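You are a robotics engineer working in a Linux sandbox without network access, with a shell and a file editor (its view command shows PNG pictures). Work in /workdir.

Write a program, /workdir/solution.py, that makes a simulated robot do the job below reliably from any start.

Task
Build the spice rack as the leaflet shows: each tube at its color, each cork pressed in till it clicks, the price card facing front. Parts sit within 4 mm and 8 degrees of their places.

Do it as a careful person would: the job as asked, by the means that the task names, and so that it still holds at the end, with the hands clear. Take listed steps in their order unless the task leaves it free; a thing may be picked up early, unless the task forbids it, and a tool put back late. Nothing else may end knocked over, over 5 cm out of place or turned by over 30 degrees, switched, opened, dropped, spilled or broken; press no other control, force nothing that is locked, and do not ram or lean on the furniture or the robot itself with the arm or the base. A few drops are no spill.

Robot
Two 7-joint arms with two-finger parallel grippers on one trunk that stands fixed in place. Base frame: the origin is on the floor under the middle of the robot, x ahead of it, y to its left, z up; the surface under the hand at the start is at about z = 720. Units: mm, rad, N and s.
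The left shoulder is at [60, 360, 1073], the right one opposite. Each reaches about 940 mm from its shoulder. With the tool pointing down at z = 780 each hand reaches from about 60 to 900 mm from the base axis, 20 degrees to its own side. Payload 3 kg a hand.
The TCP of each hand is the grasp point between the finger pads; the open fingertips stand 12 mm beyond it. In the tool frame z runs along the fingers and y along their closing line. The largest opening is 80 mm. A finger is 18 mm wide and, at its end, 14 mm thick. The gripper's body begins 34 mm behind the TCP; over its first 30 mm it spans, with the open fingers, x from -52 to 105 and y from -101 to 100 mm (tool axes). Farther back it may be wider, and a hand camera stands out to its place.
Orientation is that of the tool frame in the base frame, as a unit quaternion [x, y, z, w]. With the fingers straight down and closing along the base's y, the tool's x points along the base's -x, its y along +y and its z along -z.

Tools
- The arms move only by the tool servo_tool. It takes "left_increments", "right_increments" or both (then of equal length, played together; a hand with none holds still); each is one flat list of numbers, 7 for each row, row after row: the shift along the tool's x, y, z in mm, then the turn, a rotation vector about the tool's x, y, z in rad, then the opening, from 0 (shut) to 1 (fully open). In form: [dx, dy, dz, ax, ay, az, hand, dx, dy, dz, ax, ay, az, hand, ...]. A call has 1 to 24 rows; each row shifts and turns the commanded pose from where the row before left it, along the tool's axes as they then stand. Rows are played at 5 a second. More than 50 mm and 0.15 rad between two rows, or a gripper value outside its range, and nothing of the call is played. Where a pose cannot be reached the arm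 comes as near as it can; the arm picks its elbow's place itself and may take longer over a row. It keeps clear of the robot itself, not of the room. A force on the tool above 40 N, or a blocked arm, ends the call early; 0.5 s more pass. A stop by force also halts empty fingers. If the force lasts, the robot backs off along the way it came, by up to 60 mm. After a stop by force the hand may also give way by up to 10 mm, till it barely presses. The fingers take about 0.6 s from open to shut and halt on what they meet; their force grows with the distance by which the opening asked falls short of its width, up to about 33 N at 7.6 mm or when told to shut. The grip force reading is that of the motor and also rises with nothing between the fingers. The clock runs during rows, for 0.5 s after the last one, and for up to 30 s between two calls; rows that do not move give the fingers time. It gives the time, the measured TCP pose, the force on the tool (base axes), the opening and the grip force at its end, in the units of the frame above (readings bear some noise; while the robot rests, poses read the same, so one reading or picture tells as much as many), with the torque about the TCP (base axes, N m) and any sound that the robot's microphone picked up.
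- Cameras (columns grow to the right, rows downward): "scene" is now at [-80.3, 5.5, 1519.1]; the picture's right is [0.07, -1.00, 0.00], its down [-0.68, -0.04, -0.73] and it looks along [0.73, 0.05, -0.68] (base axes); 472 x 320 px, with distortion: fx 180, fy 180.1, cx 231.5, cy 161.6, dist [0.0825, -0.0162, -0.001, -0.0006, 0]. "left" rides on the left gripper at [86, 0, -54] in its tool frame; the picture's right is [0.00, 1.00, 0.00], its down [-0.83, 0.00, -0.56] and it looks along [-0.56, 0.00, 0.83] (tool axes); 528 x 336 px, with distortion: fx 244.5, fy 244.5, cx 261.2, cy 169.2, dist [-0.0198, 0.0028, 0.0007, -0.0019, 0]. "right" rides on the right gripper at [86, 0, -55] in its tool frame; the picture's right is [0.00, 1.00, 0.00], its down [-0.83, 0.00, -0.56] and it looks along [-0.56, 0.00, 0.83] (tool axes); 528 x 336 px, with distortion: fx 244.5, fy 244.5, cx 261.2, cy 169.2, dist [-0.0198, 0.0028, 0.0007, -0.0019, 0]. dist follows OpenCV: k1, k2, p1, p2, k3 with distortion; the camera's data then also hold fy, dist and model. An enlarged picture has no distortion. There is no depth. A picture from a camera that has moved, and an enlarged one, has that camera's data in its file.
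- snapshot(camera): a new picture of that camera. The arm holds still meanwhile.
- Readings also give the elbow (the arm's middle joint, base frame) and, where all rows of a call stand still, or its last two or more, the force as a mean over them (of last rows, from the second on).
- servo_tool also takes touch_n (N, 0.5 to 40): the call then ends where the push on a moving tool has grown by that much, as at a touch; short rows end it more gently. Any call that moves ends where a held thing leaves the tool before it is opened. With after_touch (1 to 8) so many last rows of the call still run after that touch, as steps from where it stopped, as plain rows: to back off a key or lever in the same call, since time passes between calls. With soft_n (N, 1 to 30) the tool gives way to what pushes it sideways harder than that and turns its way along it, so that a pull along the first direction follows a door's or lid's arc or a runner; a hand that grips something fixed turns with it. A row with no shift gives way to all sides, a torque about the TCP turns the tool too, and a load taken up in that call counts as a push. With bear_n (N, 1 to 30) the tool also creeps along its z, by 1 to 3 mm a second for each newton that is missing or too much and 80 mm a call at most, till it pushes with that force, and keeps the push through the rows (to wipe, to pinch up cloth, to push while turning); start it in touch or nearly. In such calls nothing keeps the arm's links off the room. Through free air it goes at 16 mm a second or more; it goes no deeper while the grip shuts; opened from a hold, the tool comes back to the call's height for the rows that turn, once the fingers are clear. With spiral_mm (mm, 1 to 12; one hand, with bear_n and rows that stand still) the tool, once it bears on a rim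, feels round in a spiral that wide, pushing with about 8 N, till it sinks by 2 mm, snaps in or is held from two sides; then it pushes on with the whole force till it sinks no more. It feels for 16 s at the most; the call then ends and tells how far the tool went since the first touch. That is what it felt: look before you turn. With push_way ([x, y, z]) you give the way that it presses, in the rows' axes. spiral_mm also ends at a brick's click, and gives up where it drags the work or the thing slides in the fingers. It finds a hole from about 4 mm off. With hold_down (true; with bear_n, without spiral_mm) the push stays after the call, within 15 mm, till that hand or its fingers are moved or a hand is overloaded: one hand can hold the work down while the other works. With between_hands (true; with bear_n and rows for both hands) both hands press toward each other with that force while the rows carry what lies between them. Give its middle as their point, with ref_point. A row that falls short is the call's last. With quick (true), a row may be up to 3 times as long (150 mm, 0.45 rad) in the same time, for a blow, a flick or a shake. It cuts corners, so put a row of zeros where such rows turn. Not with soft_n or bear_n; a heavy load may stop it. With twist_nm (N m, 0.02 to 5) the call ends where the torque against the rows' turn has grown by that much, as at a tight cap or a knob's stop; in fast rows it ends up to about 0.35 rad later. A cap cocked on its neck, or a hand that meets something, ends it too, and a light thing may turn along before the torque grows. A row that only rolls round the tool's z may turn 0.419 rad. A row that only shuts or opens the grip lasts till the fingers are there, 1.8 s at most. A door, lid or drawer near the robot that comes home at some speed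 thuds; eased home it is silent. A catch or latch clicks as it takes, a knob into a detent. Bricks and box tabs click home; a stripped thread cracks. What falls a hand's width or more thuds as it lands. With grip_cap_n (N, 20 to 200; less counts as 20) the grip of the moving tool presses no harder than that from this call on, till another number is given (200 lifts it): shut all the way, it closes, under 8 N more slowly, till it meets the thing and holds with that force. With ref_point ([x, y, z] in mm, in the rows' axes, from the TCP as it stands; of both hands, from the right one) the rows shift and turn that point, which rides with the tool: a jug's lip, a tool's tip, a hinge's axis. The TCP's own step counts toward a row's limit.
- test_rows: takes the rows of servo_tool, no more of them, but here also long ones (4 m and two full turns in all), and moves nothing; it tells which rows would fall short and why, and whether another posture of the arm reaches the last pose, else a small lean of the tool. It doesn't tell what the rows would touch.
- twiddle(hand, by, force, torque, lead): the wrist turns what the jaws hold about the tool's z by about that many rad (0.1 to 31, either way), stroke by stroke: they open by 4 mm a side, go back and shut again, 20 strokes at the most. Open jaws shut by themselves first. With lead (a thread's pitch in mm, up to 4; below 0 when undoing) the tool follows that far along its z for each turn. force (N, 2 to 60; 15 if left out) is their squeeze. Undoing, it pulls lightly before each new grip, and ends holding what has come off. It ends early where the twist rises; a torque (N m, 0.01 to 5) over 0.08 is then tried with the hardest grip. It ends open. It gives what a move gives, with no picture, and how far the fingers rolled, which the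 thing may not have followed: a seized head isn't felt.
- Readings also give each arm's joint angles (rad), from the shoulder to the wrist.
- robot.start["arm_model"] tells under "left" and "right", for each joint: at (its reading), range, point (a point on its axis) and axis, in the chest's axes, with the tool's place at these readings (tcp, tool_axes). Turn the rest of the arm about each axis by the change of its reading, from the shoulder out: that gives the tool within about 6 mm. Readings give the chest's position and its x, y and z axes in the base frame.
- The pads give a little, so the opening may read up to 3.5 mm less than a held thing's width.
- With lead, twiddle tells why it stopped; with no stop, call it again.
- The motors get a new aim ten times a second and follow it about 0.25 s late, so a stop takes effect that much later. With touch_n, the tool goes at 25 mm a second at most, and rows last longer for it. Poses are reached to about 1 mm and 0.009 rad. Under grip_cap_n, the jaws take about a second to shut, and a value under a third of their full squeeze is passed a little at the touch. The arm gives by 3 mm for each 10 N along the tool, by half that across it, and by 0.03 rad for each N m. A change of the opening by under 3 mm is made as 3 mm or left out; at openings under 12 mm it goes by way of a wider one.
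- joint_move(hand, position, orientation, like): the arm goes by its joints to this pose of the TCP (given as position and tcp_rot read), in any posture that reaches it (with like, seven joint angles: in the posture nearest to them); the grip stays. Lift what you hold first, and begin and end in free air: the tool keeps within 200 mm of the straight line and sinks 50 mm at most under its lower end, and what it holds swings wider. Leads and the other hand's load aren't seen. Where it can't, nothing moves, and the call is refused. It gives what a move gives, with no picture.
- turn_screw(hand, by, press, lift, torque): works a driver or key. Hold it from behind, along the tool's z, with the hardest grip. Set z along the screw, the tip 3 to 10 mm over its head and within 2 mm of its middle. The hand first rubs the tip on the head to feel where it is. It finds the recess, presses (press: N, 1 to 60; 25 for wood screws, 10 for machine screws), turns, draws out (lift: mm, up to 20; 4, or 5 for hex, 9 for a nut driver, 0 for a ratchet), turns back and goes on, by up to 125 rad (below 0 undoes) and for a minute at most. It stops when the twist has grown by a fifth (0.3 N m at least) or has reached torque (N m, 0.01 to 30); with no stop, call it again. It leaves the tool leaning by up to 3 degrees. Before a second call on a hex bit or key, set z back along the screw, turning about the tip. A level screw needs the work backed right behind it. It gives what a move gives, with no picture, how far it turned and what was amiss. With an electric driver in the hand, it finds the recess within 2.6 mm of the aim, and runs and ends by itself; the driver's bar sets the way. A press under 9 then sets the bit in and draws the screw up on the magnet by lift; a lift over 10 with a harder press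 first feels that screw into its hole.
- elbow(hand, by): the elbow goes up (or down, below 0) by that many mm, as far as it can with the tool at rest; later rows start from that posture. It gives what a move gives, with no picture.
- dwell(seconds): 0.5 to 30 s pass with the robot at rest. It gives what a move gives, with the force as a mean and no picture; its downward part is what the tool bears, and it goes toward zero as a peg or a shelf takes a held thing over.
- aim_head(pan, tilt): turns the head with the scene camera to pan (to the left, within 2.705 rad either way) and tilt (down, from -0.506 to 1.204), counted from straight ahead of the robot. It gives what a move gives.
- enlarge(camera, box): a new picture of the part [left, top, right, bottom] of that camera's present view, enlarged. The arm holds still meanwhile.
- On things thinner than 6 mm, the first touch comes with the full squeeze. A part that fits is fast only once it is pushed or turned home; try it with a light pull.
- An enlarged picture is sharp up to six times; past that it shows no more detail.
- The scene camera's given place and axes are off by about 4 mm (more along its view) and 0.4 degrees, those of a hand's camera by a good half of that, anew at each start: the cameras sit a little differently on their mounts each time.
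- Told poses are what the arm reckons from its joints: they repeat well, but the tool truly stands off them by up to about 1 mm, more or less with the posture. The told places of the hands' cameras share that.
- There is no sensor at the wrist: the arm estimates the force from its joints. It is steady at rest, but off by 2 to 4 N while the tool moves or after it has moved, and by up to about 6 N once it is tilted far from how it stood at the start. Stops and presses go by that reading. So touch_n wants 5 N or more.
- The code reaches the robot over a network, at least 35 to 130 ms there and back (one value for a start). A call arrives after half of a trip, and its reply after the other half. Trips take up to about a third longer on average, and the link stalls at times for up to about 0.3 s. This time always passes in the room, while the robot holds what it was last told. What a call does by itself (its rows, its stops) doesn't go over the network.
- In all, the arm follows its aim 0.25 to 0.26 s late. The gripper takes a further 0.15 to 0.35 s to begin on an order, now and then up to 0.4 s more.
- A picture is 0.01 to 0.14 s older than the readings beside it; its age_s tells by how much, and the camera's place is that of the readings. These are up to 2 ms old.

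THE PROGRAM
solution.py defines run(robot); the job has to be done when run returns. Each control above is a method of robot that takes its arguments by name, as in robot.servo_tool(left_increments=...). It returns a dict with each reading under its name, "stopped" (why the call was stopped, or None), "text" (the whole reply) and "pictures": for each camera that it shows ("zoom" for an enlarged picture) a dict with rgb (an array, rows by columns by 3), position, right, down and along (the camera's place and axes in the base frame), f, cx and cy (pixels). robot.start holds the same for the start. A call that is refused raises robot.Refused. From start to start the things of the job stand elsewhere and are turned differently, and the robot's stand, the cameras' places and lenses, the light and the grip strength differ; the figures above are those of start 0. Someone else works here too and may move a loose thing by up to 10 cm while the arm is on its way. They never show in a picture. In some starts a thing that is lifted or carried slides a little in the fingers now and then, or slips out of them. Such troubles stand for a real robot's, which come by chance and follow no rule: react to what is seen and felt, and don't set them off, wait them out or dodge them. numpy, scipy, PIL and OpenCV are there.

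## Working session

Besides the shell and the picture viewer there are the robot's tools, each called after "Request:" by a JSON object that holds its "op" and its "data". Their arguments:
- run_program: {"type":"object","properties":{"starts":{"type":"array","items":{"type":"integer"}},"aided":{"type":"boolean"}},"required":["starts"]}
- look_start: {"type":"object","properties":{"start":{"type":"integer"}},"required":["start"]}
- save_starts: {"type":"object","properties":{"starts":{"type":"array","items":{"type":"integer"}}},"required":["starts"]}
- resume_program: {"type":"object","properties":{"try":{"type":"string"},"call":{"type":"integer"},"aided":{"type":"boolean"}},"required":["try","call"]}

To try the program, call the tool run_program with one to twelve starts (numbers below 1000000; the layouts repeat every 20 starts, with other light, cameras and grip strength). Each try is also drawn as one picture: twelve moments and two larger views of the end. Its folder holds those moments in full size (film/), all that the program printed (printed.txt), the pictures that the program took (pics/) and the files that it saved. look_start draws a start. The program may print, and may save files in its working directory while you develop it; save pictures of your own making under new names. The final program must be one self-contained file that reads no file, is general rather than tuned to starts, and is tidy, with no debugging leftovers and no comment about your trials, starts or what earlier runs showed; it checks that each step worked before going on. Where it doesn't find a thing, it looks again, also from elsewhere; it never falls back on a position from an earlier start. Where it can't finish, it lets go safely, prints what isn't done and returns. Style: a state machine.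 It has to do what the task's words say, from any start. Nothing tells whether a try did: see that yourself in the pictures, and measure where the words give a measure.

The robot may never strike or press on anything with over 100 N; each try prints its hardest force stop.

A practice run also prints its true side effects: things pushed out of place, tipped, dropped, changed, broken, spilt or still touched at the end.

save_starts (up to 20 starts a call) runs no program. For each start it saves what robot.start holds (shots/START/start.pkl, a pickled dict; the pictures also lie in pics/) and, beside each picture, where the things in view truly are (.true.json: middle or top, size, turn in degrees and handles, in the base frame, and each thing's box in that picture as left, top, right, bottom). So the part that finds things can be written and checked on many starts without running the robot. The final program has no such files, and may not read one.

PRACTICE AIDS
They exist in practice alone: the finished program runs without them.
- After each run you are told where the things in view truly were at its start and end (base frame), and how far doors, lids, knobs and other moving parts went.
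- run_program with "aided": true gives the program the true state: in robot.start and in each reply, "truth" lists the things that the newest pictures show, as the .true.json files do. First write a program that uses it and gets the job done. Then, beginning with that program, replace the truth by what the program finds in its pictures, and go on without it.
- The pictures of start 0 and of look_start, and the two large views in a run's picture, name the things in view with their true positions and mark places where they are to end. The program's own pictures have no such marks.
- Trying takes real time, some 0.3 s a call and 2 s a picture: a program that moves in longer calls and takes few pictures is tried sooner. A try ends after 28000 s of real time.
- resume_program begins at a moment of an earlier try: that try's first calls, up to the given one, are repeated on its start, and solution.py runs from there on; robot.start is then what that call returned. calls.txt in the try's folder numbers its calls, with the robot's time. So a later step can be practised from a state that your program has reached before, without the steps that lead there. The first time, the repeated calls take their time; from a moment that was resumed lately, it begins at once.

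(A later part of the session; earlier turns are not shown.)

```bash
cd /workdir && sed -n 620,1150p solution.py
```

```text
    """One arm with its gripper and camera; its aim is the pose that it was last told to take."""
    ROWS, ROW_TURN, FULL_GAP = 24, 8.0, 80.0
    PAUSE = [[0] * 6] * 2
    ROLLED_OVER = 2.0    # rad of the forearm's joint, past which the wrist may meet its limits
    UPPER_ARM, FOREARM, WRIST, WRIST_OFFSET = 326.0, 393.0, 207.0, 88.0
    MOST_BEND, MOST_TWIST = 19.0, 150.0

    def __init__(self, link, side):
        self.link, self.side = link, side
        self.sign = 1 if side == "left" else -1
        start = link.readings
        self.shoulder = np.add(start["chest position"], start["arm_model"][side]["point"][0])
        picture = start["pictures"][side]
        axes = Rotation.from_matrix(np.transpose([picture[key] for key in ("right", "down", "along")]))
        self.camera = Camera(inv(self.pose) @ frame(picture["position"], axes.as_matrix()))
        self.lens = View(picture, self.camera, self.pose)
        self.aim, self.opening, self.first_joints = self.pose, self.FULL_GAP, self.joints
        self.trim = np.eye(4)    # the error of the told pose, as far as it is known while the arm rests
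        self.answers = {}        # what the robot has said of the arm's reach from where it rests
        self.clicked = False

    def reading(self, name):
        return self.link.readings[f"{self.side}_{name}"]

    @property
    def pose(self):
        return frame(self.reading("position"), Rotation.from_quat(self.reading("tcp_rot")).as_matrix())

    @property
    def gap(self):
        return self.reading("finger_gap")

    @property
    def joints(self):
        return self.reading("joint angles")

    def bearing_to(self, point):
        return bearing(point - self.shoulder)

    def wrist_at(self, pose):
        """The way from the shoulder to the wrist: along the fingers and across them."""
        pointing = pose[:3, 2]
        wrist = spot(pose) - self.WRIST * pointing - self.shoulder
        return wrist @ pointing, norm(np.cross(wrist, pointing)) - self.WRIST_OFFSET

    def spare_reach(self, pose):
        """How much farther the arm could stretch at this pose."""
        return self.UPPER_ARM + self.FOREARM - norm(self.wrist_at(pose))

    def middle_twist(self, pose):
        return self.bearing_to(spot(pose)) - 55 * self.sign

    def wrist_allows(self, pose):
        """Whether the wrist twists far enough for this pose, and bends far enough outward."""
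        wrist = self.wrist_at(pose)
        stretch = norm(wrist)
        cosine = (stretch ** 2 + self.FOREARM ** 2 - self.UPPER_ARM ** 2) / (2 * stretch * self.FOREARM)
        bend = np.degrees(np.arccos(np.clip(cosine, -1, 1))) - bearing(wrist)
        twist = self.coordinates(pose)[6] - self.middle_twist(pose)
        return bend < self.MOST_BEND and abs(twist) < self.MOST_TWIST

    def coordinates(self, pose):
        """Position, lean from the vertical and twist about it, the twist wound within the wrist's range."""
        lean = unit(np.cross(-Z, pose[:3, 2])) * angle_between(-Z, pose[:3, 2])
        twist = bearing(-(turn(-lean) @ pose)[:3, 0])
        middle = self.middle_twist(pose)
        return np.array([*spot(pose), *lean, middle + wrapped(twist - middle)])

    def rows_between(self, origin, target, step, spin):
        start, end = self.coordinates(origin), self.coordinates(target)
        change = end - start
        count = int(max(norm(change[:3]) / step, (norm(change[3:6]) + abs(change[6])) / spin)) + 1
        way = np.linspace(start, end, count + 1)
        poses = [frame(point[:3]) @ turn(point[3:6]) @ attitude(point[6] + 180, 0) for point in way]
        moves = [inv(before) @ after for before, after in zip(poses, poses[1:])]
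        return [[*spot(move), *np.radians(rotation_vector(move))] for move in moves]

    def rows_to(self, target, step):
        return self.rows_between(self.aim, target, step, self.ROW_TURN)

    def increments(self, rows):
        hand = self.opening / self.FULL_GAP
        return {self.side + "_increments": [float(value) for row in rows for value in (*row, hand)]}

    def reaches(self, target, height):
        """Asks the robot whether the arm gets over the target at this height, and down to it."""
        above, key = raised(target, height - spot(target)[2]), target.round(2).tobytes()
        if key not in self.answers:
            rows = self.rows_between(self.aim, above, 100, 30) + self.rows_between(above, target, 50, 30)
            self.answers[key] = self.link.call("test_rows", **self.increments(rows))["text"]
        return "fall short" not in self.answers[key]

    def play(self, rows, **options):
        """Plays rows of increments; tells whether something stopped them."""
        self.trim, self.answers = np.eye(4), {}
        for first in range(0, len(rows), self.ROWS):
            reply = self.link.move("servo_tool", **self.increments(rows[first:first + self.ROWS]), **options)
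            sounds = [text for text in reply["text"].splitlines() if text.startswith("heard")]
            self.clicked |= any("snap" in sound or "click" in sound for sound in sounds)
            if reply["stopped"]:
                return True
        return False

    def reckon(self, target):
        """Updates the estimate of the commanded pose; tells whether the tool is at the target."""
        error = inv(target) @ self.pose
        arrived = norm(spot(error)) < 3 and norm(rotation_vector(error)) < 2
        drift = frame(0.4 * spot(error)) @ turn(0.4 * rotation_vector(error))
        self.aim = target @ drift if arrived else self.pose
        return arrived

    def go(self, target, step=45.0, exact=True, **options):
        for _ in range(2):
            stopped = self.play(self.rows_to(target, step) + self.PAUSE, **options)
            arrived = self.reckon(target)
            if stopped:
                raise Trouble(self.link.readings["stopped"])
            if arrived or (not exact and norm(spot(self.pose) - spot(target)) < 20):
                return
        raise Trouble(f"the {self.side} hand does not reach {np.round(spot(target))}")

    def settle(self, target, point):
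        """Goes to the target and trims till the point, which rides with the tool, is there as well."""
        self.go(target, 5.0, touch_n=12)
        for _ in range(3):
            miss = point - place(self.pose @ inv(target), point)
            if norm(miss[:2]) < 0.35:
                break
            self.aim = frame(miss) @ self.aim
            self.play([[*miss @ self.pose[:3, :3], 0, 0, 0]])

    def feel(self, shift, force, step=3.0):
        """Moves by the shift till the push has grown by the force; tells whether it did."""
        target = frame(shift) @ self.aim
        touched = self.play(self.rows_to(target, step), touch_n=force)
        self.aim = frame(spot(self.pose), target[:3, :3]) if touched else target
        return touched

    def spiral(self, width, force):
        """Feels round for a hole under the held part and pushes the part down into it."""
        self.play(self.PAUSE, spiral_mm=width, bear_n=force, push_way=(-Z @ self.pose[:3, :3]).tolist())
        self.aim = frame(spot(self.pose), self.aim[:3, :3])

    def grip(self, opening, **options):
        self.opening = opening
        self.play(self.PAUSE, **options)

    def unwind(self, height):
        """Takes the arm aside, high above the work, and back to its first posture."""
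        self.play(self.rows_to(raised(self.aim, max(height - spot(self.aim)[2], 0)), 30) + self.PAUSE)
        aside = frame((520, 330 * self.sign, height)) @ attitude(180, 0)
        self.link.move("joint_move", hand=self.side, position=spot(aside).tolist(), like=self.first_joints,
                       orientation=Rotation.from_matrix(aside[:3, :3]).as_quat().tolist())
        self.reckon(aside)

    def travel(self, target, height):
        """Up to the height, across, and down to the target."""
        if abs(self.joints[4]) > self.ROLLED_OVER:
            self.unwind(height + 110)
        here = self.aim
        if norm(spot(target)[:2] - spot(here)[:2]) > 20 or norm(rotation_vector(inv(here) @ target)) > 20:
            if spot(here)[2] < height - 5:
                self.go(raised(here, height - spot(here)[2]), exact=False)
            if spot(target)[2] < height - 5:
                self.go(raised(target, height - spot(target)[2]), exact=False)
        self.go(target)

    def box_around(self, point, span):
        """The part of the camera's picture that shows so many mm around the point."""
        self.lens.hand = self.pose
        size = self.lens.size
        half = size / 2 * np.clip(span / self.lens.pixel_size(point) / size[1], 1 / 6, 1)
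        middle = np.clip(self.lens.project(point), half, size - half)
        return [int(round(value)) for value in (*middle - half, *middle + half)]


# ---------------------------------------------------------------- the kit

@dataclass(frozen=True)
class Kind:
    name: str
    shape: Shape
    count: int
    width: float           # between the pads
    room: float            # beside each pad as the fingers come and go
    sunk: float            # how deep it stands in its holder
    symmetry: float        # the least turn about the vertical that leaves it looking the same; 0 if round
    grips: tuple           # each a heading, a pitch, and the grasp point ahead of and above its middle
    leans: tuple = ()      # in which a round part comes to rest after a fall
    rescues: tuple = ()    # the grips for a part that has fallen over, its x axis up

    @cached_property
    def fingertips(self):
        return Shape(fingers(self.width + 2 * self.room)[::2])

    @property
    def opening(self):
        return min(self.width + 2 * self.room + 6, Arm.FULL_GAP)

    @cached_property
    def open_hand(self):
        return Shape(fingers(self.opening) + HAND_BODY.solids)


def lying_grips(above):
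    """Grips that only move a lying part: they leave no room to stand it up."""
    return tuple((90 - 90 * side, -side * pitch, 5.5 * side, above)
                 for side in (1, -1) for pitch in (70, 90, 112))


ENDS = Kind("end", END, count=2, width=12, room=10, sunk=12, symmetry=180,
            grips=((0, 12, 2, 24), (0, 40, -10, 16)))
RAILS = Kind("rail", RAIL, count=1, width=52, room=10, sunk=0, symmetry=180,
             grips=((-90, 25, 0, 4), (90, 25, 0, 4)))
TUBES = Kind("tube", TUBE, count=8, width=22, room=5, sunk=26, symmetry=0,
             grips=((0, 30, -3, 42),),
             leans=(0, 28, 90), rescues=((0, -45, 5.5, 42), *lying_grips(0)))
CORKS = Kind("cork", CORK, count=8, width=24, room=5, sunk=10, symmetry=0,
             grips=((0, 30, -1.5, 15.5), (0, 36, -2, 15.5), (0, 22, 0, 15.5)),
             leans=(0, 62, 90, 180),
             rescues=((0, -45, 5.5, 14), *lying_grips(7), (0, -135, 1.5, -5), (180, 165, 0, -3)))
CARDS = Kind("card", CARD, count=1, width=60, room=8, sunk=16, symmetry=360,
             grips=((0, 45, -3, 15),))
COLOURS = {"end": WALNUT, "rail": WOOD, "cork": WOOD, "card": WHITE, **SPICES}


@dataclass(eq=False)
class Place:
    """Where a part goes, in the rack or in a holder; depth is its way from the mouth to the seat."""
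    name: str
    kind: Kind
    pose: np.ndarray
    depth: float
    in_rack: bool = True
    attempts: int = 0
    tamps: int = 0
    rechecked: bool = False

    @property
    def mouth(self):
        return place(self.pose, (self.kind.shape.low[2] + self.depth) * Z)

    def holds(self, pose, within=15):
        return pose is not None and norm(spot(pose) - spot(self.pose)) < within

    def seats(self, pose):
        return self.holds(pose, 4) and lean_of(pose) < 6


@dataclass(eq=False)
class Part:
    name: str
    kind: Kind
    pose: np.ndarray = None    # None while it is in a hand or lost
    sunk: float = 0.0
    at: Place = None           # its place in the rack, once it is seated there
    strayed: bool = False      # whether it has ever had to be looked for again

    @property
    def fallen(self):
        return self.pose is not None and lean_of(self.pose) > UPRIGHT


@dataclass
class Transfer:
    """One part's way, in one hand, from where it is to a place."""
    part: Part
    goal: Place
    arm: Arm
    hold: np.ndarray              # the part in the tool's frame
    pick: np.ndarray              # the part's pose as it is taken
    seat: np.ndarray              # and as it is to end
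    grasped: np.ndarray = None    # the tool's pose as it took the part
    misses: int = 0
    askew: bool = False           # whether the part may swing round as the fingers shut

    @property
    def corking(self):
        return self.part.kind is CORKS and self.goal.in_rack

    @property
    def held_pose(self):
        return self.arm.pose @ self.hold

    @property
    def load(self):
        return self.part.kind.shape, self.held_pose

    def hand_for(self, pose):
        """The tool's pose that puts the part at this one."""
        return pose @ inv(self.hold)


# ---------------------------------------------------------------- finding things

TABLE_HEIGHT = 720.0
TRAVEL_HEIGHT = 200.0                                       # of the tool over the board
LOOKOUTS = ((540, 220, 1020), (480, 380, 1060), (620, 160, 1060))
SCAN_SPOTS = ((-0.3, 0.68, 0), (0.35, 0.68, 0), (0.3, 0.15, -45), (-0.3, 0.15, -20))
VANTAGES = ((0, 300), (0, 320), (-25, 300), (15, 360))      # the swing and height of one scan after another
SUPPORTS = (0, 13, 26)                                      # heights at which a fallen part may rest


class Finder:
    """Looks at the work, and keeps what is known of the rack, the parts and their holders."""

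    def __init__(self, robot):
        self.link = Link(robot)
        self.arms = [Arm(self.link, "left"), Arm(self.link, "right")]
        self.base = self.ground = None
        self.parts, self.places, self.holders, self.failed_grips = [], [], [], []
        self.spices, self.searches = dict(SPICES), 0

    @property
    def board(self):
        return spot(self.base)[2] + BASE.low[2]

    def other(self, arm):
        return self.arms[arm is self.arms[0]]

    def open_places(self):
        return [each for each in self.places if all(part.at is not each for part in self.parts)]

    def astray(self, part):
        """Whether the part is known to be neither in the rack nor in a holder."""
        if part.pose is None or part.at:
            return False
        return not any(holder.seats(part.pose) for holder in self.holders)

    def known_parts(self, without=None):
        """The shapes and poses of the parts whose places are known."""
        return [(part.kind.shape, part.pose) for part in self.parts
                if part is not without and part.pose is not None]

    def scene(self, without=None):
        return [(BASE, self.base)] + self.known_parts(without)

    def holder_tops(self):
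        return [(HOLDER, frame(holder.mouth)) for holder in self.holders]

    def sockets(self):
        return [(SOCKET, frame(holder.mouth, self.base[:3, :3]))
                for holder in self.holders if holder.kind.leans]

    def supports(self, foot):
        """Whether something is under this point for a part to rest on: the base, the board or a holder."""
        on_base = place(inv(self.base), foot)
        if BASE.contains(on_base * (1, 1, 0)):
            return abs(on_base[2] - BASE.high[2]) < 5
        tops = [spot(pose)[2] for shape, pose in self.holder_tops() if covered(foot, [(shape, pose)])]
        return self.board - 5 < foot[2] < max(tops, default=self.board) + 5

    def matcher(self, part, views, floor=-np.inf):
        return Matcher(part.kind.shape, COLOURS[part.name], views, floor, self.known_parts(part))

    def travel(self, arm, target):
        arm.travel(target, self.board + TRAVEL_HEIGHT)

    def stand_by(self, arm):
        """Takes the arm to its side, from where its camera overlooks the rack."""
        station = self.base @ frame((-235, 370 * arm.sign, 210)) @ attitude(180 - 55 * arm.sign, -45)
        if norm(spot(arm.pose) - spot(station)) > 5:
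            self.travel(arm, station)

    def look(self, arm, point=None, span=np.inf):
        """A view of so many mm around the point, or of all that the arm's camera sees."""
        point = place(arm.pose, 100 * Z) if point is None else point
        picture = self.link.picture(arm.side, arm.box_around(point, span))
        hands = [(hand_shape(each.gap), each.pose) for each in self.arms]
        return View(picture, arm.camera, arm.trim @ arm.pose, hands)

    def look_with_both(self, point=None, span=np.inf):
        return [self.look(arm, point, span) for arm in self.arms]

    def look_down(self, arm, point, heading, height):
        point = np.array([point[0], point[1], self.board])
        lens = frame(point + height * Z) @ attitude(heading, 30)
        self.travel(arm, lens @ frame(-spot(arm.camera.mount)))
        return self.look(arm, point, 0.95 * height)

    def scan(self, arm):
        """Views from above of the arm's half of the board."""
        low, high = self.ground.min(axis=0), self.ground.max(axis=0)
        swing, height = VANTAGES[self.searches % len(VANTAGES)]
        views = []
        for ahead, aside, heading in SCAN_SPOTS:
            point = (low + high) / 2 + (high - low) / 2 * (ahead, aside * arm.sign, 0)
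            views.append(self.look_down(arm, point, (heading + swing) * arm.sign, height))
        self.stand_by(arm)
        return views

    def find_board(self, views):
        """Learns the board's colour in each camera; gives a grid of the points on it, or None."""
        corners = []
        for view in views:
            mask = cv2.morphologyEx(view.board_pixels().astype(np.uint8), cv2.MORPH_OPEN, np.ones((5, 5)))
            count, labels, stats, _ = cv2.connectedComponentsWithStats(mask)
            if count < 2 or stats[1:, cv2.CC_STAT_AREA].max() < 0.03 * mask.size:
                return None
            board = labels == 1 + stats[1:, cv2.CC_STAT_AREA].argmax()
            view.camera.board = np.median(view.colours[board], axis=0)
            hull = cv2.convexHull(np.argwhere(board)[:, ::-1])[:, 0]
            corners.extend(view.on_plane(hull, TABLE_HEIGHT + 10))
        (x0, y0, _), (x1, y1, _) = np.min(corners, axis=0), np.max(corners, axis=0)
        return np.array([(x, y, 0) for x in np.arange(x0, x1, 4) for y in np.arange(y0, y1, 4)])

    def find_base(self, views, heights, rise):
        """The base's pose, its middle within the rise of one of the heights; None if it isn't seen."""
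        matcher = Matcher(BASE, WOOD, views)
        points = np.vstack([self.ground[::3] + height * Z for height in heights])
        seeds = matcher.seeds(points, [turn(Z, heading) for heading in range(-40, 41, 4)], 5)
        spans, slack = (12, 20, rise, 0, 0, 2), (5, 5, rise / 2, 0, 0, 2)
        fits = [matcher.fit(seed, spans, slack, count=1, grid=4) for seed in seeds]
        best = max(fits, key=lambda fit: fit.score, default=None)
        return best.pose if best and best.score > SEEN else None

    def find_standing(self, kind, views):
        """The poses of parts of this kind that stand in their holders, leaving out the known ones."""
        known, shape = self.scene(), kind.shape
        foot = self.board + (12 if kind is RAILS else 1)
        points = self.ground[~covered(self.ground, known)] + (foot - shape.low[2]) * Z
        matcher = Matcher(shape, COLOURS.get(kind.name), views, foot + kind.sunk, known)
        spin = np.degrees(8 / shape.high[:2].max())
        rests = [turn(Z, heading) for heading in np.arange(-90, 90, spin)] if kind.symmetry else [np.eye(4)]
        spans = (8, 8, 0, 0, 0, spin if kind.symmetry else 0)
        guesses = [matcher.guesses(seed, frame(spot(seed)), spans, 1)[0].pose
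                   for seed in matcher.seeds(points, rests, 5 + 4 * kind.count)]
        slack = (3, 3, 3, 0, 0, 3 if kind.symmetry else 0)
        fits = [matcher.refine(guess, frame(spot(guess)), slack) for guess in guesses]
        found = []
        for fit in sorted(fits, key=lambda fit: -fit.score):
            if fit.score > SEEN and not shape.meets_any(fit.pose, known + found, 4):
                found.append((shape, fit.pose))
        return [pose for _, pose in found]

    def find_fallen(self, part, views):
        """The likeliest poses of a round part that lies, leans or stands outside its holder."""
        shape = part.kind.shape
        matcher = Matcher(shape, COLOURS[part.name], views, others=self.scene(part))
        ground = self.ground[~covered(self.ground, self.known_parts(part))]
        points = np.vstack([ground + (self.board + support) * Z for support in SUPPORTS])
        feet = [shape.foot(seed) for lean in part.kind.leans
                for seed in matcher.seeds(points, shape.rests(lean), 5)]
        feet = [foot for n, foot in enumerate(feet) if all(norm(foot - other) > 12 for other in feet[:n])]
        return self.fit_rests(part, views, feet)

    def fit_rests(self, part, views, feet):
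        """The poses in which the views may show a round part at rest near one of the feet."""
        shape = part.kind.shape
        matcher = Matcher(shape, COLOURS[part.name], views, others=self.scene(part))
        rests = [rest for lean in part.kind.leans for rest in shape.rests(lean)]
        starts = [frame(foot) @ rest for rest in rests for foot in feet]
        guesses = [matcher.guesses(start, frame(spot(start)), (9, 9, 6, 0, 0, 0), 1, grid=3)[0]
                   for start in starts]
        fits = []
        for guess in sorted(guesses, key=lambda guess: -guess.score)[:8]:
            tilt = 6 * lies(guess.pose)
            spans, slack = (4, 2, 4, 2 * tilt, 3 * tilt, 0), (4, 3, 3, tilt, tilt, 0)
            fits.append(matcher.fit(guess.pose, spans, slack, guess.pose, count=1))
        return [fit.pose for fit in fits if matcher.confirms(fit) and self.supports(shape.foot(fit.pose))
                and not covered(spot(fit.pose), self.known_parts(part))]

    def likeliest(self, part, poses, views, floor=-np.inf):
        """The pose that fits the views best, or None; a lying tube's ends are told by its clear neck."""
        def neck_shows(pose):
            matcher = Matcher(NECK, None, views, others=[*self.scene(part), (TUBE, pose)])
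            return matcher.score(pose) + matcher.share(pose)

        pose = max(poses, key=self.matcher(part, views, floor).score, default=None)
        if part.kind is not TUBES or pose is None or not lies(pose):
            return pose
        return TUBE.upended(pose) if neck_shows(TUBE.upended(pose)) > neck_shows(pose) + 0.2 else pose

    def find_lost(self, part, views):
        """Looks for the part where it was being taken to, and all over the board."""
        goals = [goal for goal in self.open_places() if goal.name == part.name and goal.attempts]
        poses = [pose for pose in (self.sight(part, goal, views) for goal in goals) if pose is not None]
        poses += self.find_fallen(part, views) if part.kind.rescues else []
        part.pose, part.sunk = self.likeliest(part, poses, views), 0
        for goal in goals:
            if goal.holds(part.pose):
                part.sunk = goal.depth
                part.at = goal if part.kind is not CORKS and goal.seats(part.pose) else None

    def take_stock(self, views):
        """Looks in the holders for the parts whose places aren't known."""
        for kind in (RAILS, ENDS, CARDS, CORKS, TUBES):
            missing = [part for part in self.parts if part.kind is kind and part.pose is None]
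            poses = self.find_standing(kind, views) if missing else []
            holders = [holder for holder in self.holders if holder.kind is kind]
            if kind.rescues and len(holders) >= kind.count:
                poses = [pose for pose in poses if any(holder.holds(pose, 7) for holder in holders)]
            poses = poses[:len(missing)]
            if not poses:
                continue
            if kind is TUBES:
                missing = self.tell_tubes(missing, poses, views)
            height = np.median([spot(pose)[2] for pose in poses])
            for part, pose in zip(missing, poses):
                part.pose, part.sunk = raised(pose, height - spot(pose)[2]), kind.sunk
                if kind is CARDS and not self.shows_print(part.pose):
                    part.pose = part.pose @ turn(Z, 180)
                if not any(holder.holds(part.pose) for holder in self.holders):
                    self.holders.append(Place(kind.name, kind, part.pose, kind.sunk, in_rack=False))

    def sight(self, part, goal, views):
        """The part's pose if the views show it in the place, seated or not; else None."""
        kind = part.kind
        lean, spin = 2 * (kind is not CORKS), 2 * bool(kind.symmetry)
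        floor = spot(goal.pose)[2] + kind.shape.low[2] + min(goal.depth, 12) * (kind is not RAILS)
        matcher = self.matcher(part, views, floor)
        fit = matcher.fit(raised(goal.pose, 5), (2, 2, 8, 0, 0, 0), (2, 2, 2, lean, lean, spin))
        return fit.pose if matcher.confirms(fit) else None

    def measure(self, job):
        """The pose of the part under the hand, or None; one that strayed may rest in another way."""
        part, shape = job.part, job.part.kind.shape
        if part.strayed:
            views = self.look_with_both(spot(part.pose), 2 * shape.radius + 50)
        else:
            views = [self.look(job.arm, spot(part.pose), 2 * shape.high[:2].max() + 60)]
        floor = spot(part.pose)[2] + shape.low[2] + part.sunk
        matcher, spin = self.matcher(part, views, floor), 3 if part.kind.symmetry else 0
        if part.fallen:
            fit = matcher.fit(job.pick, (4, 8, 8, 8, 8, 0), (3, 3, 3, 5, 5, 0), job.pick)
        else:
            fit = matcher.fit(job.pick, (8, 8, 0, 0, 0, spin), (3, 3, 0.5, 0, 0, spin))
        poses = [fit.pose] if matcher.confirms(fit) else []
        if part.strayed:
            rivals = self.fit_rests(part, views, [shape.foot(part.pose)])
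            poses += [pose for pose in rivals if not poses or lean_of(pose, fit.pose) > UPRIGHT]
```

```bash
cd /workdir && sed -n 1150,1700p solution.py
```

```text
            poses += [pose for pose in rivals if not poses or lean_of(pose, fit.pose) > UPRIGHT]
        return self.likeliest(part, poses, views, floor)

    def measure_hold(self, job, views):
        """Finds how the part lies in the fingers, slid or swung as well; tells whether that is clear."""
        hand, matcher = job.arm.pose, self.matcher(job.part, views)
        slid = matcher.fit(job.held_pose, (16, 0, 20, 0, 0, 0), (5, 0.5, 5, 0.15, 0, 0.15), hand)
        swung = matcher.fit(job.held_pose, (16, 0, 20, 0, 22, 0), (5, 0.5, 5, 0.15, 5, 0.15), hand)
        fit = swung if swung.score > slid.score + 1.8 / job.part.kind.shape.radius else slid
        if fit.score > SEEN:
            job.hold = inv(hand) @ fit.pose
        return fit.score > FAIRLY_SEEN

    def sees_rack(self, arm, held=()):
        """Whether the arm sees the base in its place; trims the arm's view so that they agree."""
        view = self.look(arm, spot(self.base), 210)
        matcher = Matcher(BASE, WOOD, [view], others=[*self.known_parts(), *held])
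        fit = matcher.fit(self.base, (0, 0, 0, 0.8, 0.8, 0), (0, 0, 0, 0.4, 0.4, 0.1), view.pose, count=2)
        if fit.score > PLAINLY_SEEN:
            arm.trim = self.base @ inv(fit.pose) @ arm.trim
        return fit.score > PLAINLY_SEEN

    def find_rack(self, views):
        """Finds the rack again, which stands loose, and takes its places and parts along."""
        found = self.find_base(views, [spot(self.base)[2]], 0)
        if found is not None:
            for each in self.places + [part for part in self.parts if part.at]:
                each.pose = found @ inv(self.base) @ each.pose
            self.base = found

    def find_mouth(self, job, views):
        """Whether the views show the cork's tube, which leans a little; puts the seat over its mouth."""
        tube = min((part for part in self.parts if part.kind is TUBES and part.at),
                   key=lambda part: norm(spot(part.pose) - spot(job.seat)))
        others = [*self.known_parts(tube), job.load]
        matcher = Matcher(TUBE, COLOURS[tube.name], views, spot(tube.at.pose)[2] + 26, others)
        fit = matcher.fit(tube.at.pose, (4, 4, 1, 0, 0, 0), (3, 3, 0.7, 0, 0, 0), count=6, grid=1)
        if fit.score > SEEN:
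            job.goal.pose[:2, 3] = job.seat[:2, 3] = spot(fit.pose)[:2]
        return fit.score > SEEN

    def shows_print(self, pose):
        """Whether the card's side toward the robot is the printed one, which is partly dark."""
        arm = min(self.arms, key=lambda arm: norm(spot(arm.pose) - spot(pose)))
        view = self.look(arm, spot(pose), 100)
        face = place(pose, [(-1.5, y, z) for y in range(-24, 25, 3) for z in range(-4, 19, 2)])
        ink, paper = np.percentile(view.sample(view.colours, view.project(face))[:, 2], (20, 85))
        return ink < paper - 0.3

    def read_labels(self, views):
        """The colours of the swatches on the base's front, hole by hole."""
        colours = []
        for y in HOLES:
            swatch = [(BASE.low[0], y + along, z) for along in range(-10, 11, 2) for z in (3.2, 4, 4.8)]
            points = place(self.base, swatch)
            readings = [view.colour_at(points) for view in views if view.sees(points).all()]
            if not readings:
                raise Trouble("a swatch on the base is out of sight")
            colours.append(np.mean(readings, axis=0))
        return name_colours(colours, SPICES)

    def tell_tubes(self, tubes, poses, views):
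        """Which of the tubes stands at each of the poses; notes their colours for the next time."""
        colours = [self.spice_colour(pose, poses, views) for pose in poses]
        names = name_colours(colours, {tube.name: self.spices[tube.name] for tube in tubes})
        self.spices.update(zip(names, colours))
        return [tube for name in names for tube in tubes if tube.name == name]

    def spice_colour(self, pose, poses, views):
        """The colour in one of some tubes: from most nearly above or, if burnt out there, from the side."""
        views = sorted(views, key=lambda view: norm((spot(view.pose) - spot(pose))[:2]))
        others = [(TUBE, other) for other in poses if other is not pose]
        for (core, shade), view in itertools.product(((TUBE.core[:4], 0), (TUBE.core[4:], 0.5)), views):
            points = place(pose, core)
            points = points[view.sees(points, others) & view.sample(view.exposed, view.project(points))]
            if len(points) > 2:
                return view.colour_at(points) + (0, 0, shade)
        return WHITE

    def list_places(self, labels):
        """The rack's places in the order of the leaflet's steps."""
        def seat(x, y, z):
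            return self.base @ frame((x, y, BASE.high[2] + z))

        holes = dict(zip(labels, HOLES))
        return ([Place("end", ENDS, seat(ROW, y, 25), 11) for y in END_SLOTS]
                + [Place("rail", RAILS, seat(ROW, 0, 54), 11)]
                + [Place(name, TUBES, seat(ROW, holes[name], 38), 70) for name in SPICES]
                + [Place("cork", CORKS, seat(ROW, y, 90), 10) for y in HOLES]
                + [Place("card", CARDS, seat(CARD_SLOT, 0, 13), 12)])


# ---------------------------------------------------------------- planning

MARGINS = (6, 5, 4, 3, 2, 1)    # of room round the hand, the widest first
BETWEEN_TUBES = (55, 45)        # headings at which the fingers pass the next tubes in the row
ROLLS = (0, 12, -12)            # of the hand about a lying part's axis
STEEP = 50                      # the pitch of a grip from which on the wrist may meet its limits
SWINGS = sorted(range(-180, 180, 10), key=abs)    # of the hand from pointing away from its shoulder
PINCH_PITCHES = (30, 15, 42, 0, -12)
# How a round part is put down where the rail has been: how far ahead and aside, its heading and its lean.
BENCH_POSES = ((40, -50, 0, 0), (0, 0, 0, 90), (0, 0, -30, 90), (0, 0, 30, 90),
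               (0, 50, 0, 90), (0, 50, 180, 115))


class Planner(Finder):
    """Chooses the part, the arm and the grip, and a stop on the way where no one grip will do."""

    def vacant(self, places):
        return [each for each in places if not each.kind.shape.meets_any(each.pose, self.scene(), 2)]

    def free_holders(self, kind, near):
        free = self.vacant(holder for holder in self.holders if holder.kind is kind)
        return sorted(free, key=lambda holder: norm(spot(holder.pose) - spot(near)))

    def benches(self, kind):
        """The free places in which a round part can stand or lie where the rail has been."""
        spots = [spot(holder.pose) for holder in self.holders if holder.kind is RAILS and kind.leans]
        poses = [frame((x + ahead, y + aside, self.board)) @ kind.shape.resting(heading, lean)
                 for x, y, _ in spots for ahead, aside, heading, lean in BENCH_POSES]
        return self.vacant(Place(kind.name, kind, pose, 0, in_rack=False) for pose in poses)

    def plan(self, goal):
        """The next transfer toward the goal: of a part that is almost there, else of a stray, else of any."""
        spares = [part for part in self.parts
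                  if part.name == goal.name and part.pose is not None and not part.at]
        spares.sort(key=lambda part: abs(spot(inv(goal.pose) @ part.pose)[1]))
        there = [part for part in spares if goal.holds(part.pose)]
        strays = [part for part in spares if self.astray(part)]
        holders, benches = self.free_holders(goal.kind, goal.pose), self.benches(goal.kind)
        if there:
            return self.route(there, goal, holders)
        return (self.route(strays, goal, holders + benches) or self.lay_down(strays, benches)
                or self.route(spares, goal, holders) or self.route(spares, goal, benches)
                or self.pull_out(strays, benches))

    def route(self, parts, goal, stops):
        """The transfer of one of the parts that leaves most room: to the goal, or to a stop on the way."""
        for margin in MARGINS if parts else ():
            onward = (stop for stop in stops
                      if self.transfer([Part(goal.name, goal.kind, stop.pose)], goal, margin))
            for target in itertools.chain([goal], onward):
                job = self.transfer(parts, target, margin)
                if job:
                    return job
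        return None

    def lay_down(self, parts, benches):
        """A transfer of a fallen part to any of the benches, from where it is easier to take."""
        fallen = [part for part in parts if part.fallen]
        jobs = (self.transfer(fallen, bench, margin) for margin in MARGINS[::2] for bench in benches)
        return next(filter(None, jobs), None)

    def pull_out(self, parts, benches):
        """A transfer of a hemmed-in part, pinched from whichever side is open, to a bench as it lies."""
        feet = [bench.kind.shape.foot(bench.pose) for bench in benches if lies(bench.pose)]
        pinches = ((part, arm, hand) for margin in MARGINS[::2] for part in parts for arm in self.arms
                   for hand in self.pinches(part, arm, margin))
        for part, arm, hand in pinches if feet else ():
            for foot in feet:
                spin = turn(Z, arm.bearing_to(foot) - bearing(hand[:3, 0]))
                way = frame(foot) @ spin @ frame(-part.kind.shape.foot(part.pose))
                if self.within_reach(arm, way @ hand, part, 1):
                    stop = Place(part.name, part.kind, way @ part.pose, 0, in_rack=False)
                    return Transfer(part, stop, arm, inv(hand) @ part.pose, part.pose, stop.pose, askew=True)
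        return None

    def pinches(self, part, arm, margin):
        """The poses, at any heading, to which the open fingers can come down on both sides of the part."""
        shape, away = part.kind.shape, arm.bearing_to(spot(part.pose))
        points = place(part.pose, np.outer((0, 0.6, -0.6) if part.kind is TUBES else 0, shape.high * Z))
        for point, swing, pitch in itertools.product(points, SWINGS, PINCH_PITCHES):
            hand = frame(point + 5.5 * Z) @ attitude(away + swing, pitch)
            if (all(self.within_reach(arm, raised(hand, rise), part, margin) for rise in (0, 25, 50))
                    and not part.kind.open_hand.meets(shape, inv(hand) @ part.pose, 1)
                    and arm.reaches(hand, self.board + TRAVEL_HEIGHT)):
                yield hand

    def transfer(self, parts, goal, margin):
        """A transfer by an arm and a grip that reach both one of the parts and the goal, or None."""
        for part in parts:
            from_rack = goal.in_rack and goal.holds(part.pose)
            for arm in sorted(self.arms, key=lambda arm: norm(spot(part.pose) - arm.shoulder)):
                for heading, pitch, ahead, above in part.kind.rescues if part.fallen else part.kind.grips:
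                    hold = inv(turn(Z, heading) @ frame((ahead, 0, above)) @ attitude(0, pitch))
                    pick = self.facing(part.pose, part, arm, hold, margin, from_rack)
                    if pick is None:
                        continue
                    seat = self.facing(goal.pose, part, arm, hold, margin, goal.in_rack)
                    if seat is not None:
                        return Transfer(part, goal, arm, hold, pick, seat)
        return None

    def facing(self, pose, part, arm, hold, margin, in_rack=False):
        """The same pose, turned within the part's symmetry so that the arm can hold it there, or None."""
        symmetry, away = part.kind.symmetry, arm.bearing_to(spot(pose))
        pointing = bearing((pose @ inv(hold))[:3, 2])
        if symmetry:
            spins = [symmetry * round((away - bearing(pose[:3, 0])) / symmetry)]
        elif lies(pose):
            spins = ROLLS
        elif in_rack:
            spins = bearing(self.base[:3, 0]) - pointing - arm.sign * np.array(BETWEEN_TUBES)
        else:
            swings = SWINGS if lean_of(pose) > 90 else sorted(range(-30, 31, 3), key=abs)
            spins = away - pointing + np.array(swings)
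        plain = not lies(pose) and lean_of(hold, turn(X, 180)) < STEEP
        for turned in (pose @ turn(Z, spin * np.sign(pose[2, 2])) for spin in spins):
            hand = turned @ inv(hold)
            if ((plain or arm.wrist_allows(hand)) and self.within_reach(arm, hand, part, margin)
                    and (plain or arm.reaches(hand, self.board + TRAVEL_HEIGHT))):
                return turned
        return None

    def within_reach(self, arm, pose, part, margin):
        """Whether the arm gets to the pose with its hand clear of the other things, both by the margin."""
        things, sockets = self.scene(part), self.sockets() if part.fallen else []
        leeway = margin / 2 - 3.5    # the fingers are rounder than their shape, and they feel their way
        return (arm.spare_reach(pose) > 2 * margin
                and HAND_BODY.lowest(pose) > self.board + margin
                and part.kind.fingertips.lowest(pose) > self.board + leeway
                and not HAND_BODY.meets_any(pose, things + self.holder_tops(), margin)
                and not part.kind.fingertips.meets_any(pose, things + sockets, leeway)
                and not any(near(pose, failed, 10, 20) for failed in self.failed_grips))

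    def clear_height(self, job):
        """How high the part's foot has to be to pass over what stands near its way."""
        carried = job.part.kind.shape
        way = np.linspace(spot(job.pick), spot(job.seat), 20)[:, :2]
        tops = [spot(pose)[2] + carried.low[2] + depth
                for pose, depth in ((job.pick, job.part.sunk), (job.seat, job.goal.depth))]
        for shape, pose in self.known_parts(job.part):
            reach = norm(shape.high[:2]) + norm(carried.high[:2]) + 15
            if norm(way - spot(pose)[:2], axis=1).min() < reach:
                tops.append(spot(pose)[2] + shape.high[2])
        return max(tops) + 25


# ---------------------------------------------------------------- the job

LOOK_HEIGHT = 55.0              # of the hand over a part that it looks at
SEATED = 5.5                    # the most that a part stops short of its seat once it has gone in
TOUCH, PRESSES = 7.0, (22, 30)  # N
MOST_TAMPS, MOST_MISSES, MOST_ATTEMPTS, MOST_TROUBLES = 2, 3, 10, 12


class State(Enum):
    SURVEY = auto()
    CHOOSE = auto()
    SEARCH = auto()
    LOCATE = auto()
    GRASP = auto()
    CARRY = auto()
    ALIGN = auto()
    INSERT = auto()
    PRESS = auto()
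    RELEASE = auto()
    TAMP = auto()
    VERIFY = auto()
    PUT_BACK = auto()
    RECOVER = auto()
    INSPECT = auto()
    FINISH = auto()


class Builder(Planner):
    """The state machine: each state is the method of its name, which gives the next state."""

    def __init__(self, robot):
        super().__init__(robot)
        self.job, self.troubles, self.in_doubt = None, 0, False

    def run(self):
        state = State.SURVEY
        while state:
            try:
                state = getattr(self, state.name.lower())()
            except Trouble as trouble:
                print(f"{state.name.lower()}: {trouble}")
                self.troubles += 1
                if state is State.FINISH:
                    break
                state = State.RECOVER if self.troubles < MOST_TROUBLES else State.FINISH
        missing = [each.name for each in self.open_places()] if self.places else ["everything"]
        print("not done: " + ", ".join(missing) if missing else "the rack is built")

    def survey(self):
        """Finds the base, trues the cameras on it, reads its colours and finds the parts."""
        for x, y, z in LOOKOUTS[self.troubles % len(LOOKOUTS):]:
            for arm in sorted(self.arms, key=lambda arm: arm.sign * spot(arm.pose)[1]):
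                arm.travel(frame((x, arm.sign * y, z)) @ attitude(180, -10), z)
            wide = self.look_with_both()
            self.ground, self.base = self.find_board(wide), None
            if self.ground is not None:
                self.base = self.find_base(wide, TABLE_HEIGHT + np.array([0, 18, 36]), 12)
            if self.base is not None:
                break
        else:
            return State.FINISH
        fronts = self.look_with_both(spot(self.base), 250)
        for arm in self.arms:
            self.stand_by(arm)
        sides, tops = self.look_with_both(spot(self.base), 210), []
        for arm in self.arms:
            views = self.scan(arm)
            centre_camera(arm.camera, views)
            tops += views
        self.base = calibrate([arm.camera for arm in self.arms], fronts + sides + tops, self.base)
        self.places = self.list_places(self.read_labels(fronts))
        self.parts = [Part(each.name, each.kind) for each in self.places]
        self.take_stock(tops)
        return State.CHOOSE

    def choose(self):
        """Plans a transfer for the first of the leaflet's steps that isn't done."""
        self.job, goals = None, self.open_places()
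        if not goals:
            return State.INSPECT
        if self.in_doubt:
            return State.SEARCH
        step = [goal for goal in goals if goal.kind is goals[0].kind and goal.attempts < MOST_ATTEMPTS]
        for goal in step:
            self.job = self.plan(goal)
            if self.job:
                goal.attempts += 1
                return State.TAMP if self.job.corking and goal.seats(self.job.pick) else State.LOCATE
        if not step:
            return State.FINISH
        self.in_doubt = True
        raise Trouble(f"no {step[0].kind.name} is in sight and within reach")

    def search(self):
        """Looks at the whole board again, each time from elsewhere."""
        self.searches, self.in_doubt = self.searches + 1, False
        for arm in self.arms:
            self.stand_by(arm)
        views = [view for arm in self.arms for view in self.scan(arm)]
        for part in filter(self.astray, self.parts):
            part.pose = None
        self.find_rack(views)
        self.take_stock(views)
        for part in self.parts:
            if part.pose is None:
                part.strayed = True
                self.find_lost(part, views)
        return State.CHOOSE

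    def locate(self):
        """Measures the part from close above, since it may have been moved."""
        job, part = self.job, self.job.part
        self.stand_by(self.other(job.arm))
        job.arm.opening = part.kind.opening
        self.travel(job.arm, raised(job.hand_for(job.pick), LOOK_HEIGHT))
        part.pose = self.measure(job)
        if part.pose is None:
            self.lose(part)
        if part.pose is None or norm(rotation_vector(inv(job.pick) @ part.pose)) > UPRIGHT:
            return State.CHOOSE
        job.pick = part.pose
        for holder in self.holders:
            if holder.seats(part.pose):
                holder.pose = part.pose
        return State.GRASP

    def grasp(self):
        job, arm = self.job, self.job.arm
        target = job.hand_for(job.pick)
        arm.go(raised(target, 30), 20)
        touched = arm.feel(spot(target) - spot(arm.aim), 10, 3)
        job.grasped = arm.pose
        if not touched or norm(spot(arm.pose) - spot(target)) < (7 if job.askew else 3):
            arm.grip(0, grip_cap_n=20 if job.part.kind is CARDS else 200)
        self.check_hold()
        job.hold = frame((spot(inv(job.grasped) @ job.pick) - spot(job.hold)) * (1, 0, 1)) @ job.hold
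        job.part.pose, arm.clicked = None, False
        return State.CARRY

    def carry(self):
        """Draws the part out of its holder and takes it over its place."""
        job, arm = self.job, self.job.arm
        arm.go(raised(arm.aim, job.part.sunk + 8), 8)
        height = self.clear_height(job) - job.part.kind.shape.low[2] + spot(inv(job.hold))[2]
        if max(lean_of(job.pick), lean_of(job.seat)) > UPRIGHT:
            height = max(height, self.board + TRAVEL_HEIGHT)
        target = job.hand_for(raised(job.seat, job.goal.depth + 25))
        clear_of_mouth = frame(-15 * job.corking * unit(target[:3, 2] * (1, 1, 0)))
        arm.travel(clear_of_mouth @ target, height)
        return State.INSERT if job.askew else State.ALIGN

    def align(self):
        """Checks with both cameras how the part lies in the fingers, and that its place is still there."""
        job, arm, shape = self.job, self.job.arm, self.job.part.kind.shape
        self.check_hold()
        as_expected = not job.goal.in_rack or self.sees_rack(self.other(arm), [job.load])
        centre, span = spot(job.held_pose) - 12 * job.corking * Z, 2 * shape.radius + 50
        views = [self.look(arm, centre, span - 2 * shape.high[2]),
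                 self.look(self.other(arm), centre, min(span + 20 * job.corking, 230))]
        hold_is_clear = self.measure_hold(job, views)
        if job.corking:
            as_expected &= self.find_mouth(job, views) and hold_is_clear
        if not as_expected and self.first_doubt(job.goal):
            return State.PUT_BACK
        feasible = job.misses < MOST_MISSES and self.within_reach(arm, job.hand_for(job.seat), job.part, 0)
        return State.INSERT if feasible or not job.goal.in_rack else State.PUT_BACK

    def insert(self):
        """Lowers the part by touch; where it stops on a rim, feels round for the hole or starts afresh."""
        job, arm, goal = self.job, self.job.arm, self.job.goal
        nudge = place(turn(Z, 140 * (job.misses + 2 * goal.attempts)), 0.6 * job.misses * X)
        above = frame(nudge) @ raised(job.seat, goal.depth + 5)
        arm.settle(job.hand_for(above), place(above, goal.kind.shape.low * Z))
        arm.feel(-Z * (self.short_of_seat() + (4 if goal.in_rack else -1)), TOUCH)
        if self.holding() and self.short_of_seat() > SEATED and not job.corking:
            arm.spiral(4, 8)
        self.check_hold()
        if self.short_of_seat() < SEATED or job.misses >= MOST_MISSES:
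            return State.PRESS if job.corking else State.RELEASE
        job.misses += 1
        arm.go(raised(arm.aim, goal.depth + 5 - self.short_of_seat()), 8)
        return State.CARRY

    def press(self):
        self.press_till_click()
        return State.RELEASE

    def release(self):
        job = self.job
        self.let_go()
        job.part.pose, job.part.sunk = job.seat, job.goal.depth
        return State.VERIFY

    def tamp(self):
        """Presses a cork that hasn't clicked yet with the shut fingertips."""
        job, arm = self.job, self.job.arm
        self.stand_by(self.other(arm))
        arm.grip(0)
        arm.clicked = False
        self.travel(arm, frame(place(job.seat, 45 * Z), job.hand_for(job.seat)[:3, :3]))
        self.press_till_click()
        arm.go(raised(arm.aim, LOOK_HEIGHT), 15)
        arm.grip(Arm.FULL_GAP / 2)
        job.goal.tamps += 1
        if not arm.clicked:
            print("a cork was pressed, but no click was heard")
        return State.VERIFY

    def verify(self):
        """A cork is done at its click, any other part once the cameras see it seated."""
        job, part, goal = self.job, self.job.part, self.job.goal
        if job.corking and job.arm.clicked:
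            part.at = goal
            return State.CHOOSE
        span = min(2 * part.kind.shape.radius + 40, 230)
        part.pose = None if part.fallen else self.sight(part, goal, self.look_with_both(spot(job.seat), span))
        if part.pose is None:
            self.lose(part)
        elif goal.in_rack and goal.seats(part.pose) and (goal.tamps >= MOST_TAMPS or not job.corking):
            part.at = goal
        return State.CHOOSE

    def put_back(self):
        """Sends the held part to a holder or a bench, so that both hands are free for a fresh look."""
        job, self.in_doubt = self.job, True
        for goal in self.free_holders(job.part.kind, job.grasped) + self.benches(job.part.kind):
            seat = self.facing(goal.pose, job.part, job.arm, job.hold, 0)
            if seat is not None and not goal.holds(job.seat):
                job.pick, job.seat, job.goal, job.misses = job.seat, seat, goal, 0
                return State.CARRY
        return State.FINISH

    def recover(self):
        """Goes on with a part that is still held; else backs off and looks for it again."""
        for arm in self.arms:
            arm.aim = arm.pose
        job = self.job
        if self.holding():
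            job.misses += 1
            if job.corking and job.arm.clicked:
                return State.RELEASE
            return State.CARRY if job.misses < MOST_MISSES else State.PUT_BACK
        if job:
            self.failed_grips += [job.hand_for(job.pick)] if job.part.fallen else []
            self.let_go()
            self.lose(job.part)
        return State.CHOOSE if self.parts else State.SURVEY

    def inspect(self):
        """A last look at the parts that show on the finished rack."""
        for arm in self.arms:
            self.stand_by(arm)
        if all([self.sees_rack(arm) for arm in self.arms]):
            views = [self.look(arm, place(self.base, (0, 70 * arm.sign, 60)), 200) for arm in self.arms]
            for part in self.parts:
                if part.kind in (CORKS, CARDS) and self.sight(part, part.at, views) is None:
                    self.lose(part)
        return State.CHOOSE if self.open_places() else State.FINISH

    def finish(self):
        """Sets down what is still held, if it can where it was taken from, and takes the hands clear."""
        if self.holding():
            arm = self.job.arm
            with suppress(Trouble):
                arm.travel(raised(self.job.grasped, self.job.part.sunk + 25), self.board + 230)
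            arm.feel(-Z * (spot(arm.aim)[2] - self.board), TOUCH)
            self.let_go()
        if self.base is not None:
            for arm in self.arms:
                self.stand_by(arm)
        return None

    # ---- what the states share

    def holding(self):
        job = self.job
        return (job is not None and job.arm.opening == 0
                and abs(job.arm.gap - job.part.kind.width) < (10 if job.askew else 4))

    def check_hold(self):
        if not self.holding():
            raise Trouble(f"the {self.job.part.kind.name} is not in the fingers")

    def first_doubt(self, goal):
        """Asks for a fresh look at everything, once for each place; tells whether this was that once."""
        first, goal.rechecked = not goal.rechecked, True
        self.in_doubt |= first
        return first

    def lose(self, part):
        part.pose = part.at = None
        part.strayed = self.in_doubt = True

    def short_of_seat(self):
        return spot(self.job.held_pose)[2] - spot(self.job.seat)[2]

    def press_till_click(self):
        for force in PRESSES:
            if not self.job.arm.clicked:
                self.job.arm.feel(-40 * Z, force, 2)

    def let_go(self):
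        arm, kind = self.job.arm, self.job.part.kind
        arm.grip(kind.width + 2 * kind.room)
        arm.go(raised(arm.aim, LOOK_HEIGHT), 15)


def run(robot):
    Builder(robot).run()
```

```bash
cd /workdir && ls src dev; cat src/build.sh; sed -n 50,135p runs/061_start134/calls.txt | tr '\n' ';'; ls runs/061_start134/pics | head -90 | grep png | tr '\n' ' '; echo; ls runs/061_start131/pics | grep png | head -60 | tr '\n' ' '
```

```text
dev:
bf.sh
cast.py
cast2.py
cast3.py
col.py
e1.py
e2.py
e3.py
e4.py
e5.py
e6.py
e7.py
e8.py
endpics.py
f1.py
f2.py
f3.py
ld.py
leaf.py
lg.sh
lib0.py
m1.pkl
m1.py
m2.py
meas.py
mins.py
pic.py
reach.py
refit.py
short.sh
sm.py
sub.py
t1.py
t10.py
t11.py
t12.py
t13.py
t14.py
t15.py
t16.py
t17.py
t2.py
t20.py
t21.py
t22.py
t23.py
t24.py
t25.py
t3.py
t30.py
t31.py
t32.py
t33.py
t34.py
t35.py
t36.py
t37.py
t38.py
t4.py
t40.py
t41.py
t42.py
t43.py
t44.py
t45.py
t5.py
t6.py
t7.py
t8.py
t9.py
tv.py
v1.py

src:
a_geo.py
b_vis.py
build.sh
c_arm.py
d_job.py
final.py
harness.py
stop_survey.py
x_cam.py
x_cam2.py
x_drop.py
x_inj.py
x_j.py
x_map.py
x_pin.py
x_probe.py
x_res.py
x_res2.py
x_scen.py
cd /workdir/src; cat a_geo.py b_vis.py c_arm.py d_job.py > final.py; cat final.py harness.py $1 > ../solution.py; python3 -m py_compile ../solution.py && wc -l final.py
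50 96.5 s servo_tool;51 97.9 s servo_tool;52 98.0 s enlarge;53 99.5 s servo_tool;54 102.1 s servo_tool;55 103.5 s servo_tool;56 105.1 s servo_tool;57 106.3 s servo_tool;58 107.7 s servo_tool;59 109.4 s servo_tool;60 114.6 s servo_tool;61 120.0 s servo_tool;62 120.0 s enlarge;63 121.6 s servo_tool;64 121.7 s enlarge;65 124.5 s servo_tool;66 124.5 s enlarge;67 126.5 s servo_tool;68 126.6 s enlarge;69 132.0 s servo_tool;70 137.2 s servo_tool;71 137.2 s enlarge;72 138.8 s servo_tool;73 138.9 s enlarge;74 141.7 s servo_tool;75 141.8 s enlarge;76 143.8 s servo_tool;77 143.9 s enlarge;78 149.3 s servo_tool;79 159.2 s servo_tool;80 160.7 s servo_tool;81 160.8 s enlarge;82 160.9 s enlarge;83 162.7 s servo_tool;84 165.5 s servo_tool;85 166.9 s servo_tool;86 168.5 s servo_tool;87 170.0 s servo_tool;88 171.8 s servo_tool;89 173.2 s servo_tool;90 173.3 s enlarge;91 173.3 s enlarge;92 175.7 s servo_tool;93 176.5 s servo_tool;94 178.3 s servo_tool;95 179.6 s servo_tool;96 181.4 s servo_tool;97 181.5 s enlarge;98 181.6 s enlarge;99 183.5 s servo_tool;100 185.3 s servo_tool;101 186.7 s servo_tool;102 186.7 s enlarge;103 186.8 s enlarge;104 188.7 s servo_tool;105 191.5 s servo_tool;106 192.9 s servo_tool;107 194.5 s servo_tool;108 196.1 s servo_tool;109 197.8 s servo_tool;110 199.2 s servo_tool;111 199.3 s enlarge;112 199.8 s enlarge;113 199.8 s enlarge;114 202.4 s servo_tool;115 203.2 s servo_tool;116 204.0 s servo_tool;117 204.8 s servo_tool;118 206.7 s servo_tool;119 208.1 s servo_tool;120 209.9 s servo_tool;121 210.0 s enlarge;122 210.1 s enlarge;123 212.1 s servo_tool;124 217.3 s servo_tool;125 222.7 s servo_tool;126 222.8 s enlarge;127 224.4 s servo_tool;128 224.5 s enlarge;129 229.8 s servo_tool;130 234.6 s servo_tool;131 234.7 s enlarge;132 240.1 s servo_tool;133 245.1 s servo_tool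;134 245.2 s enlarge;135 250.6 s servo_tool;000_left.png 000_right.png 000_scene.png 003_zoom.png 004_zoom.png 005_zoom.png 007_zoom.png 011_zoom.png 012_zoom.png 015_zoom.png 017_zoom.png 019_zoom.png 022_zoom.png 027_zoom.png 029_zoom.png 031_zoom.png 034_zoom.png 037_zoom.png 042_zoom.png 051_zoom.png 052_zoom.png 053_zoom.png 060_zoom.png 061_zoom.png 066_zoom.png 079_zoom.png 082_zoom.png 084_zoom.png 086_zoom.png 090_zoom.png 092_zoom.png 095_zoom.png 097_zoom.png 1006_zoom.png 1017_zoom.png 1018_zoom.png 1019_zoom.png 1029_zoom.png 1030_zoom.png 1033_zoom.png 1034_zoom.png 1035_zoom.png 1036_zoom.png 103_zoom.png 104_zoom.png 
000_left.png 000_right.png 000_scene.png 006_zoom.png 007_zoom.png 008_zoom.png 009_zoom.png 013_zoom.png 014_zoom.png 017_zoom.png 019_zoom.png 021_zoom.png 024_zoom.png 029_zoom.png 031_zoom.png 033_zoom.png 036_zoom.png 039_zoom.png 044_zoom.png 053_zoom.png 054_zoom.png 055_zoom.png 062_zoom.png 063_zoom.png 068_zoom.png 081_zoom.png 084_zoom.png 086_zoom.png 088_zoom.png 092_zoom.png 094_zoom.png 097_zoom.png 099_zoom.png 103_zoom.png 105_zoom.png 109_zoom.png 113_zoom.png 118_zoom.png 120_zoom.png 122_zoom.png 124_zoom.png 130_zoom.png 132_zoom.png 134_zoom.png 136_zoom.png 140_zoom.png 142_zoom.png 144_zoom.png 146_zoom.png 150_zoom.png 152_zoom.png 154_zoom.png 156_zoom.png 160_zoom.png 162_zoom.png 164_zoom.png 166_zoom.png 171_zoom.png 172_zoom.png 176_zoom.png 
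```

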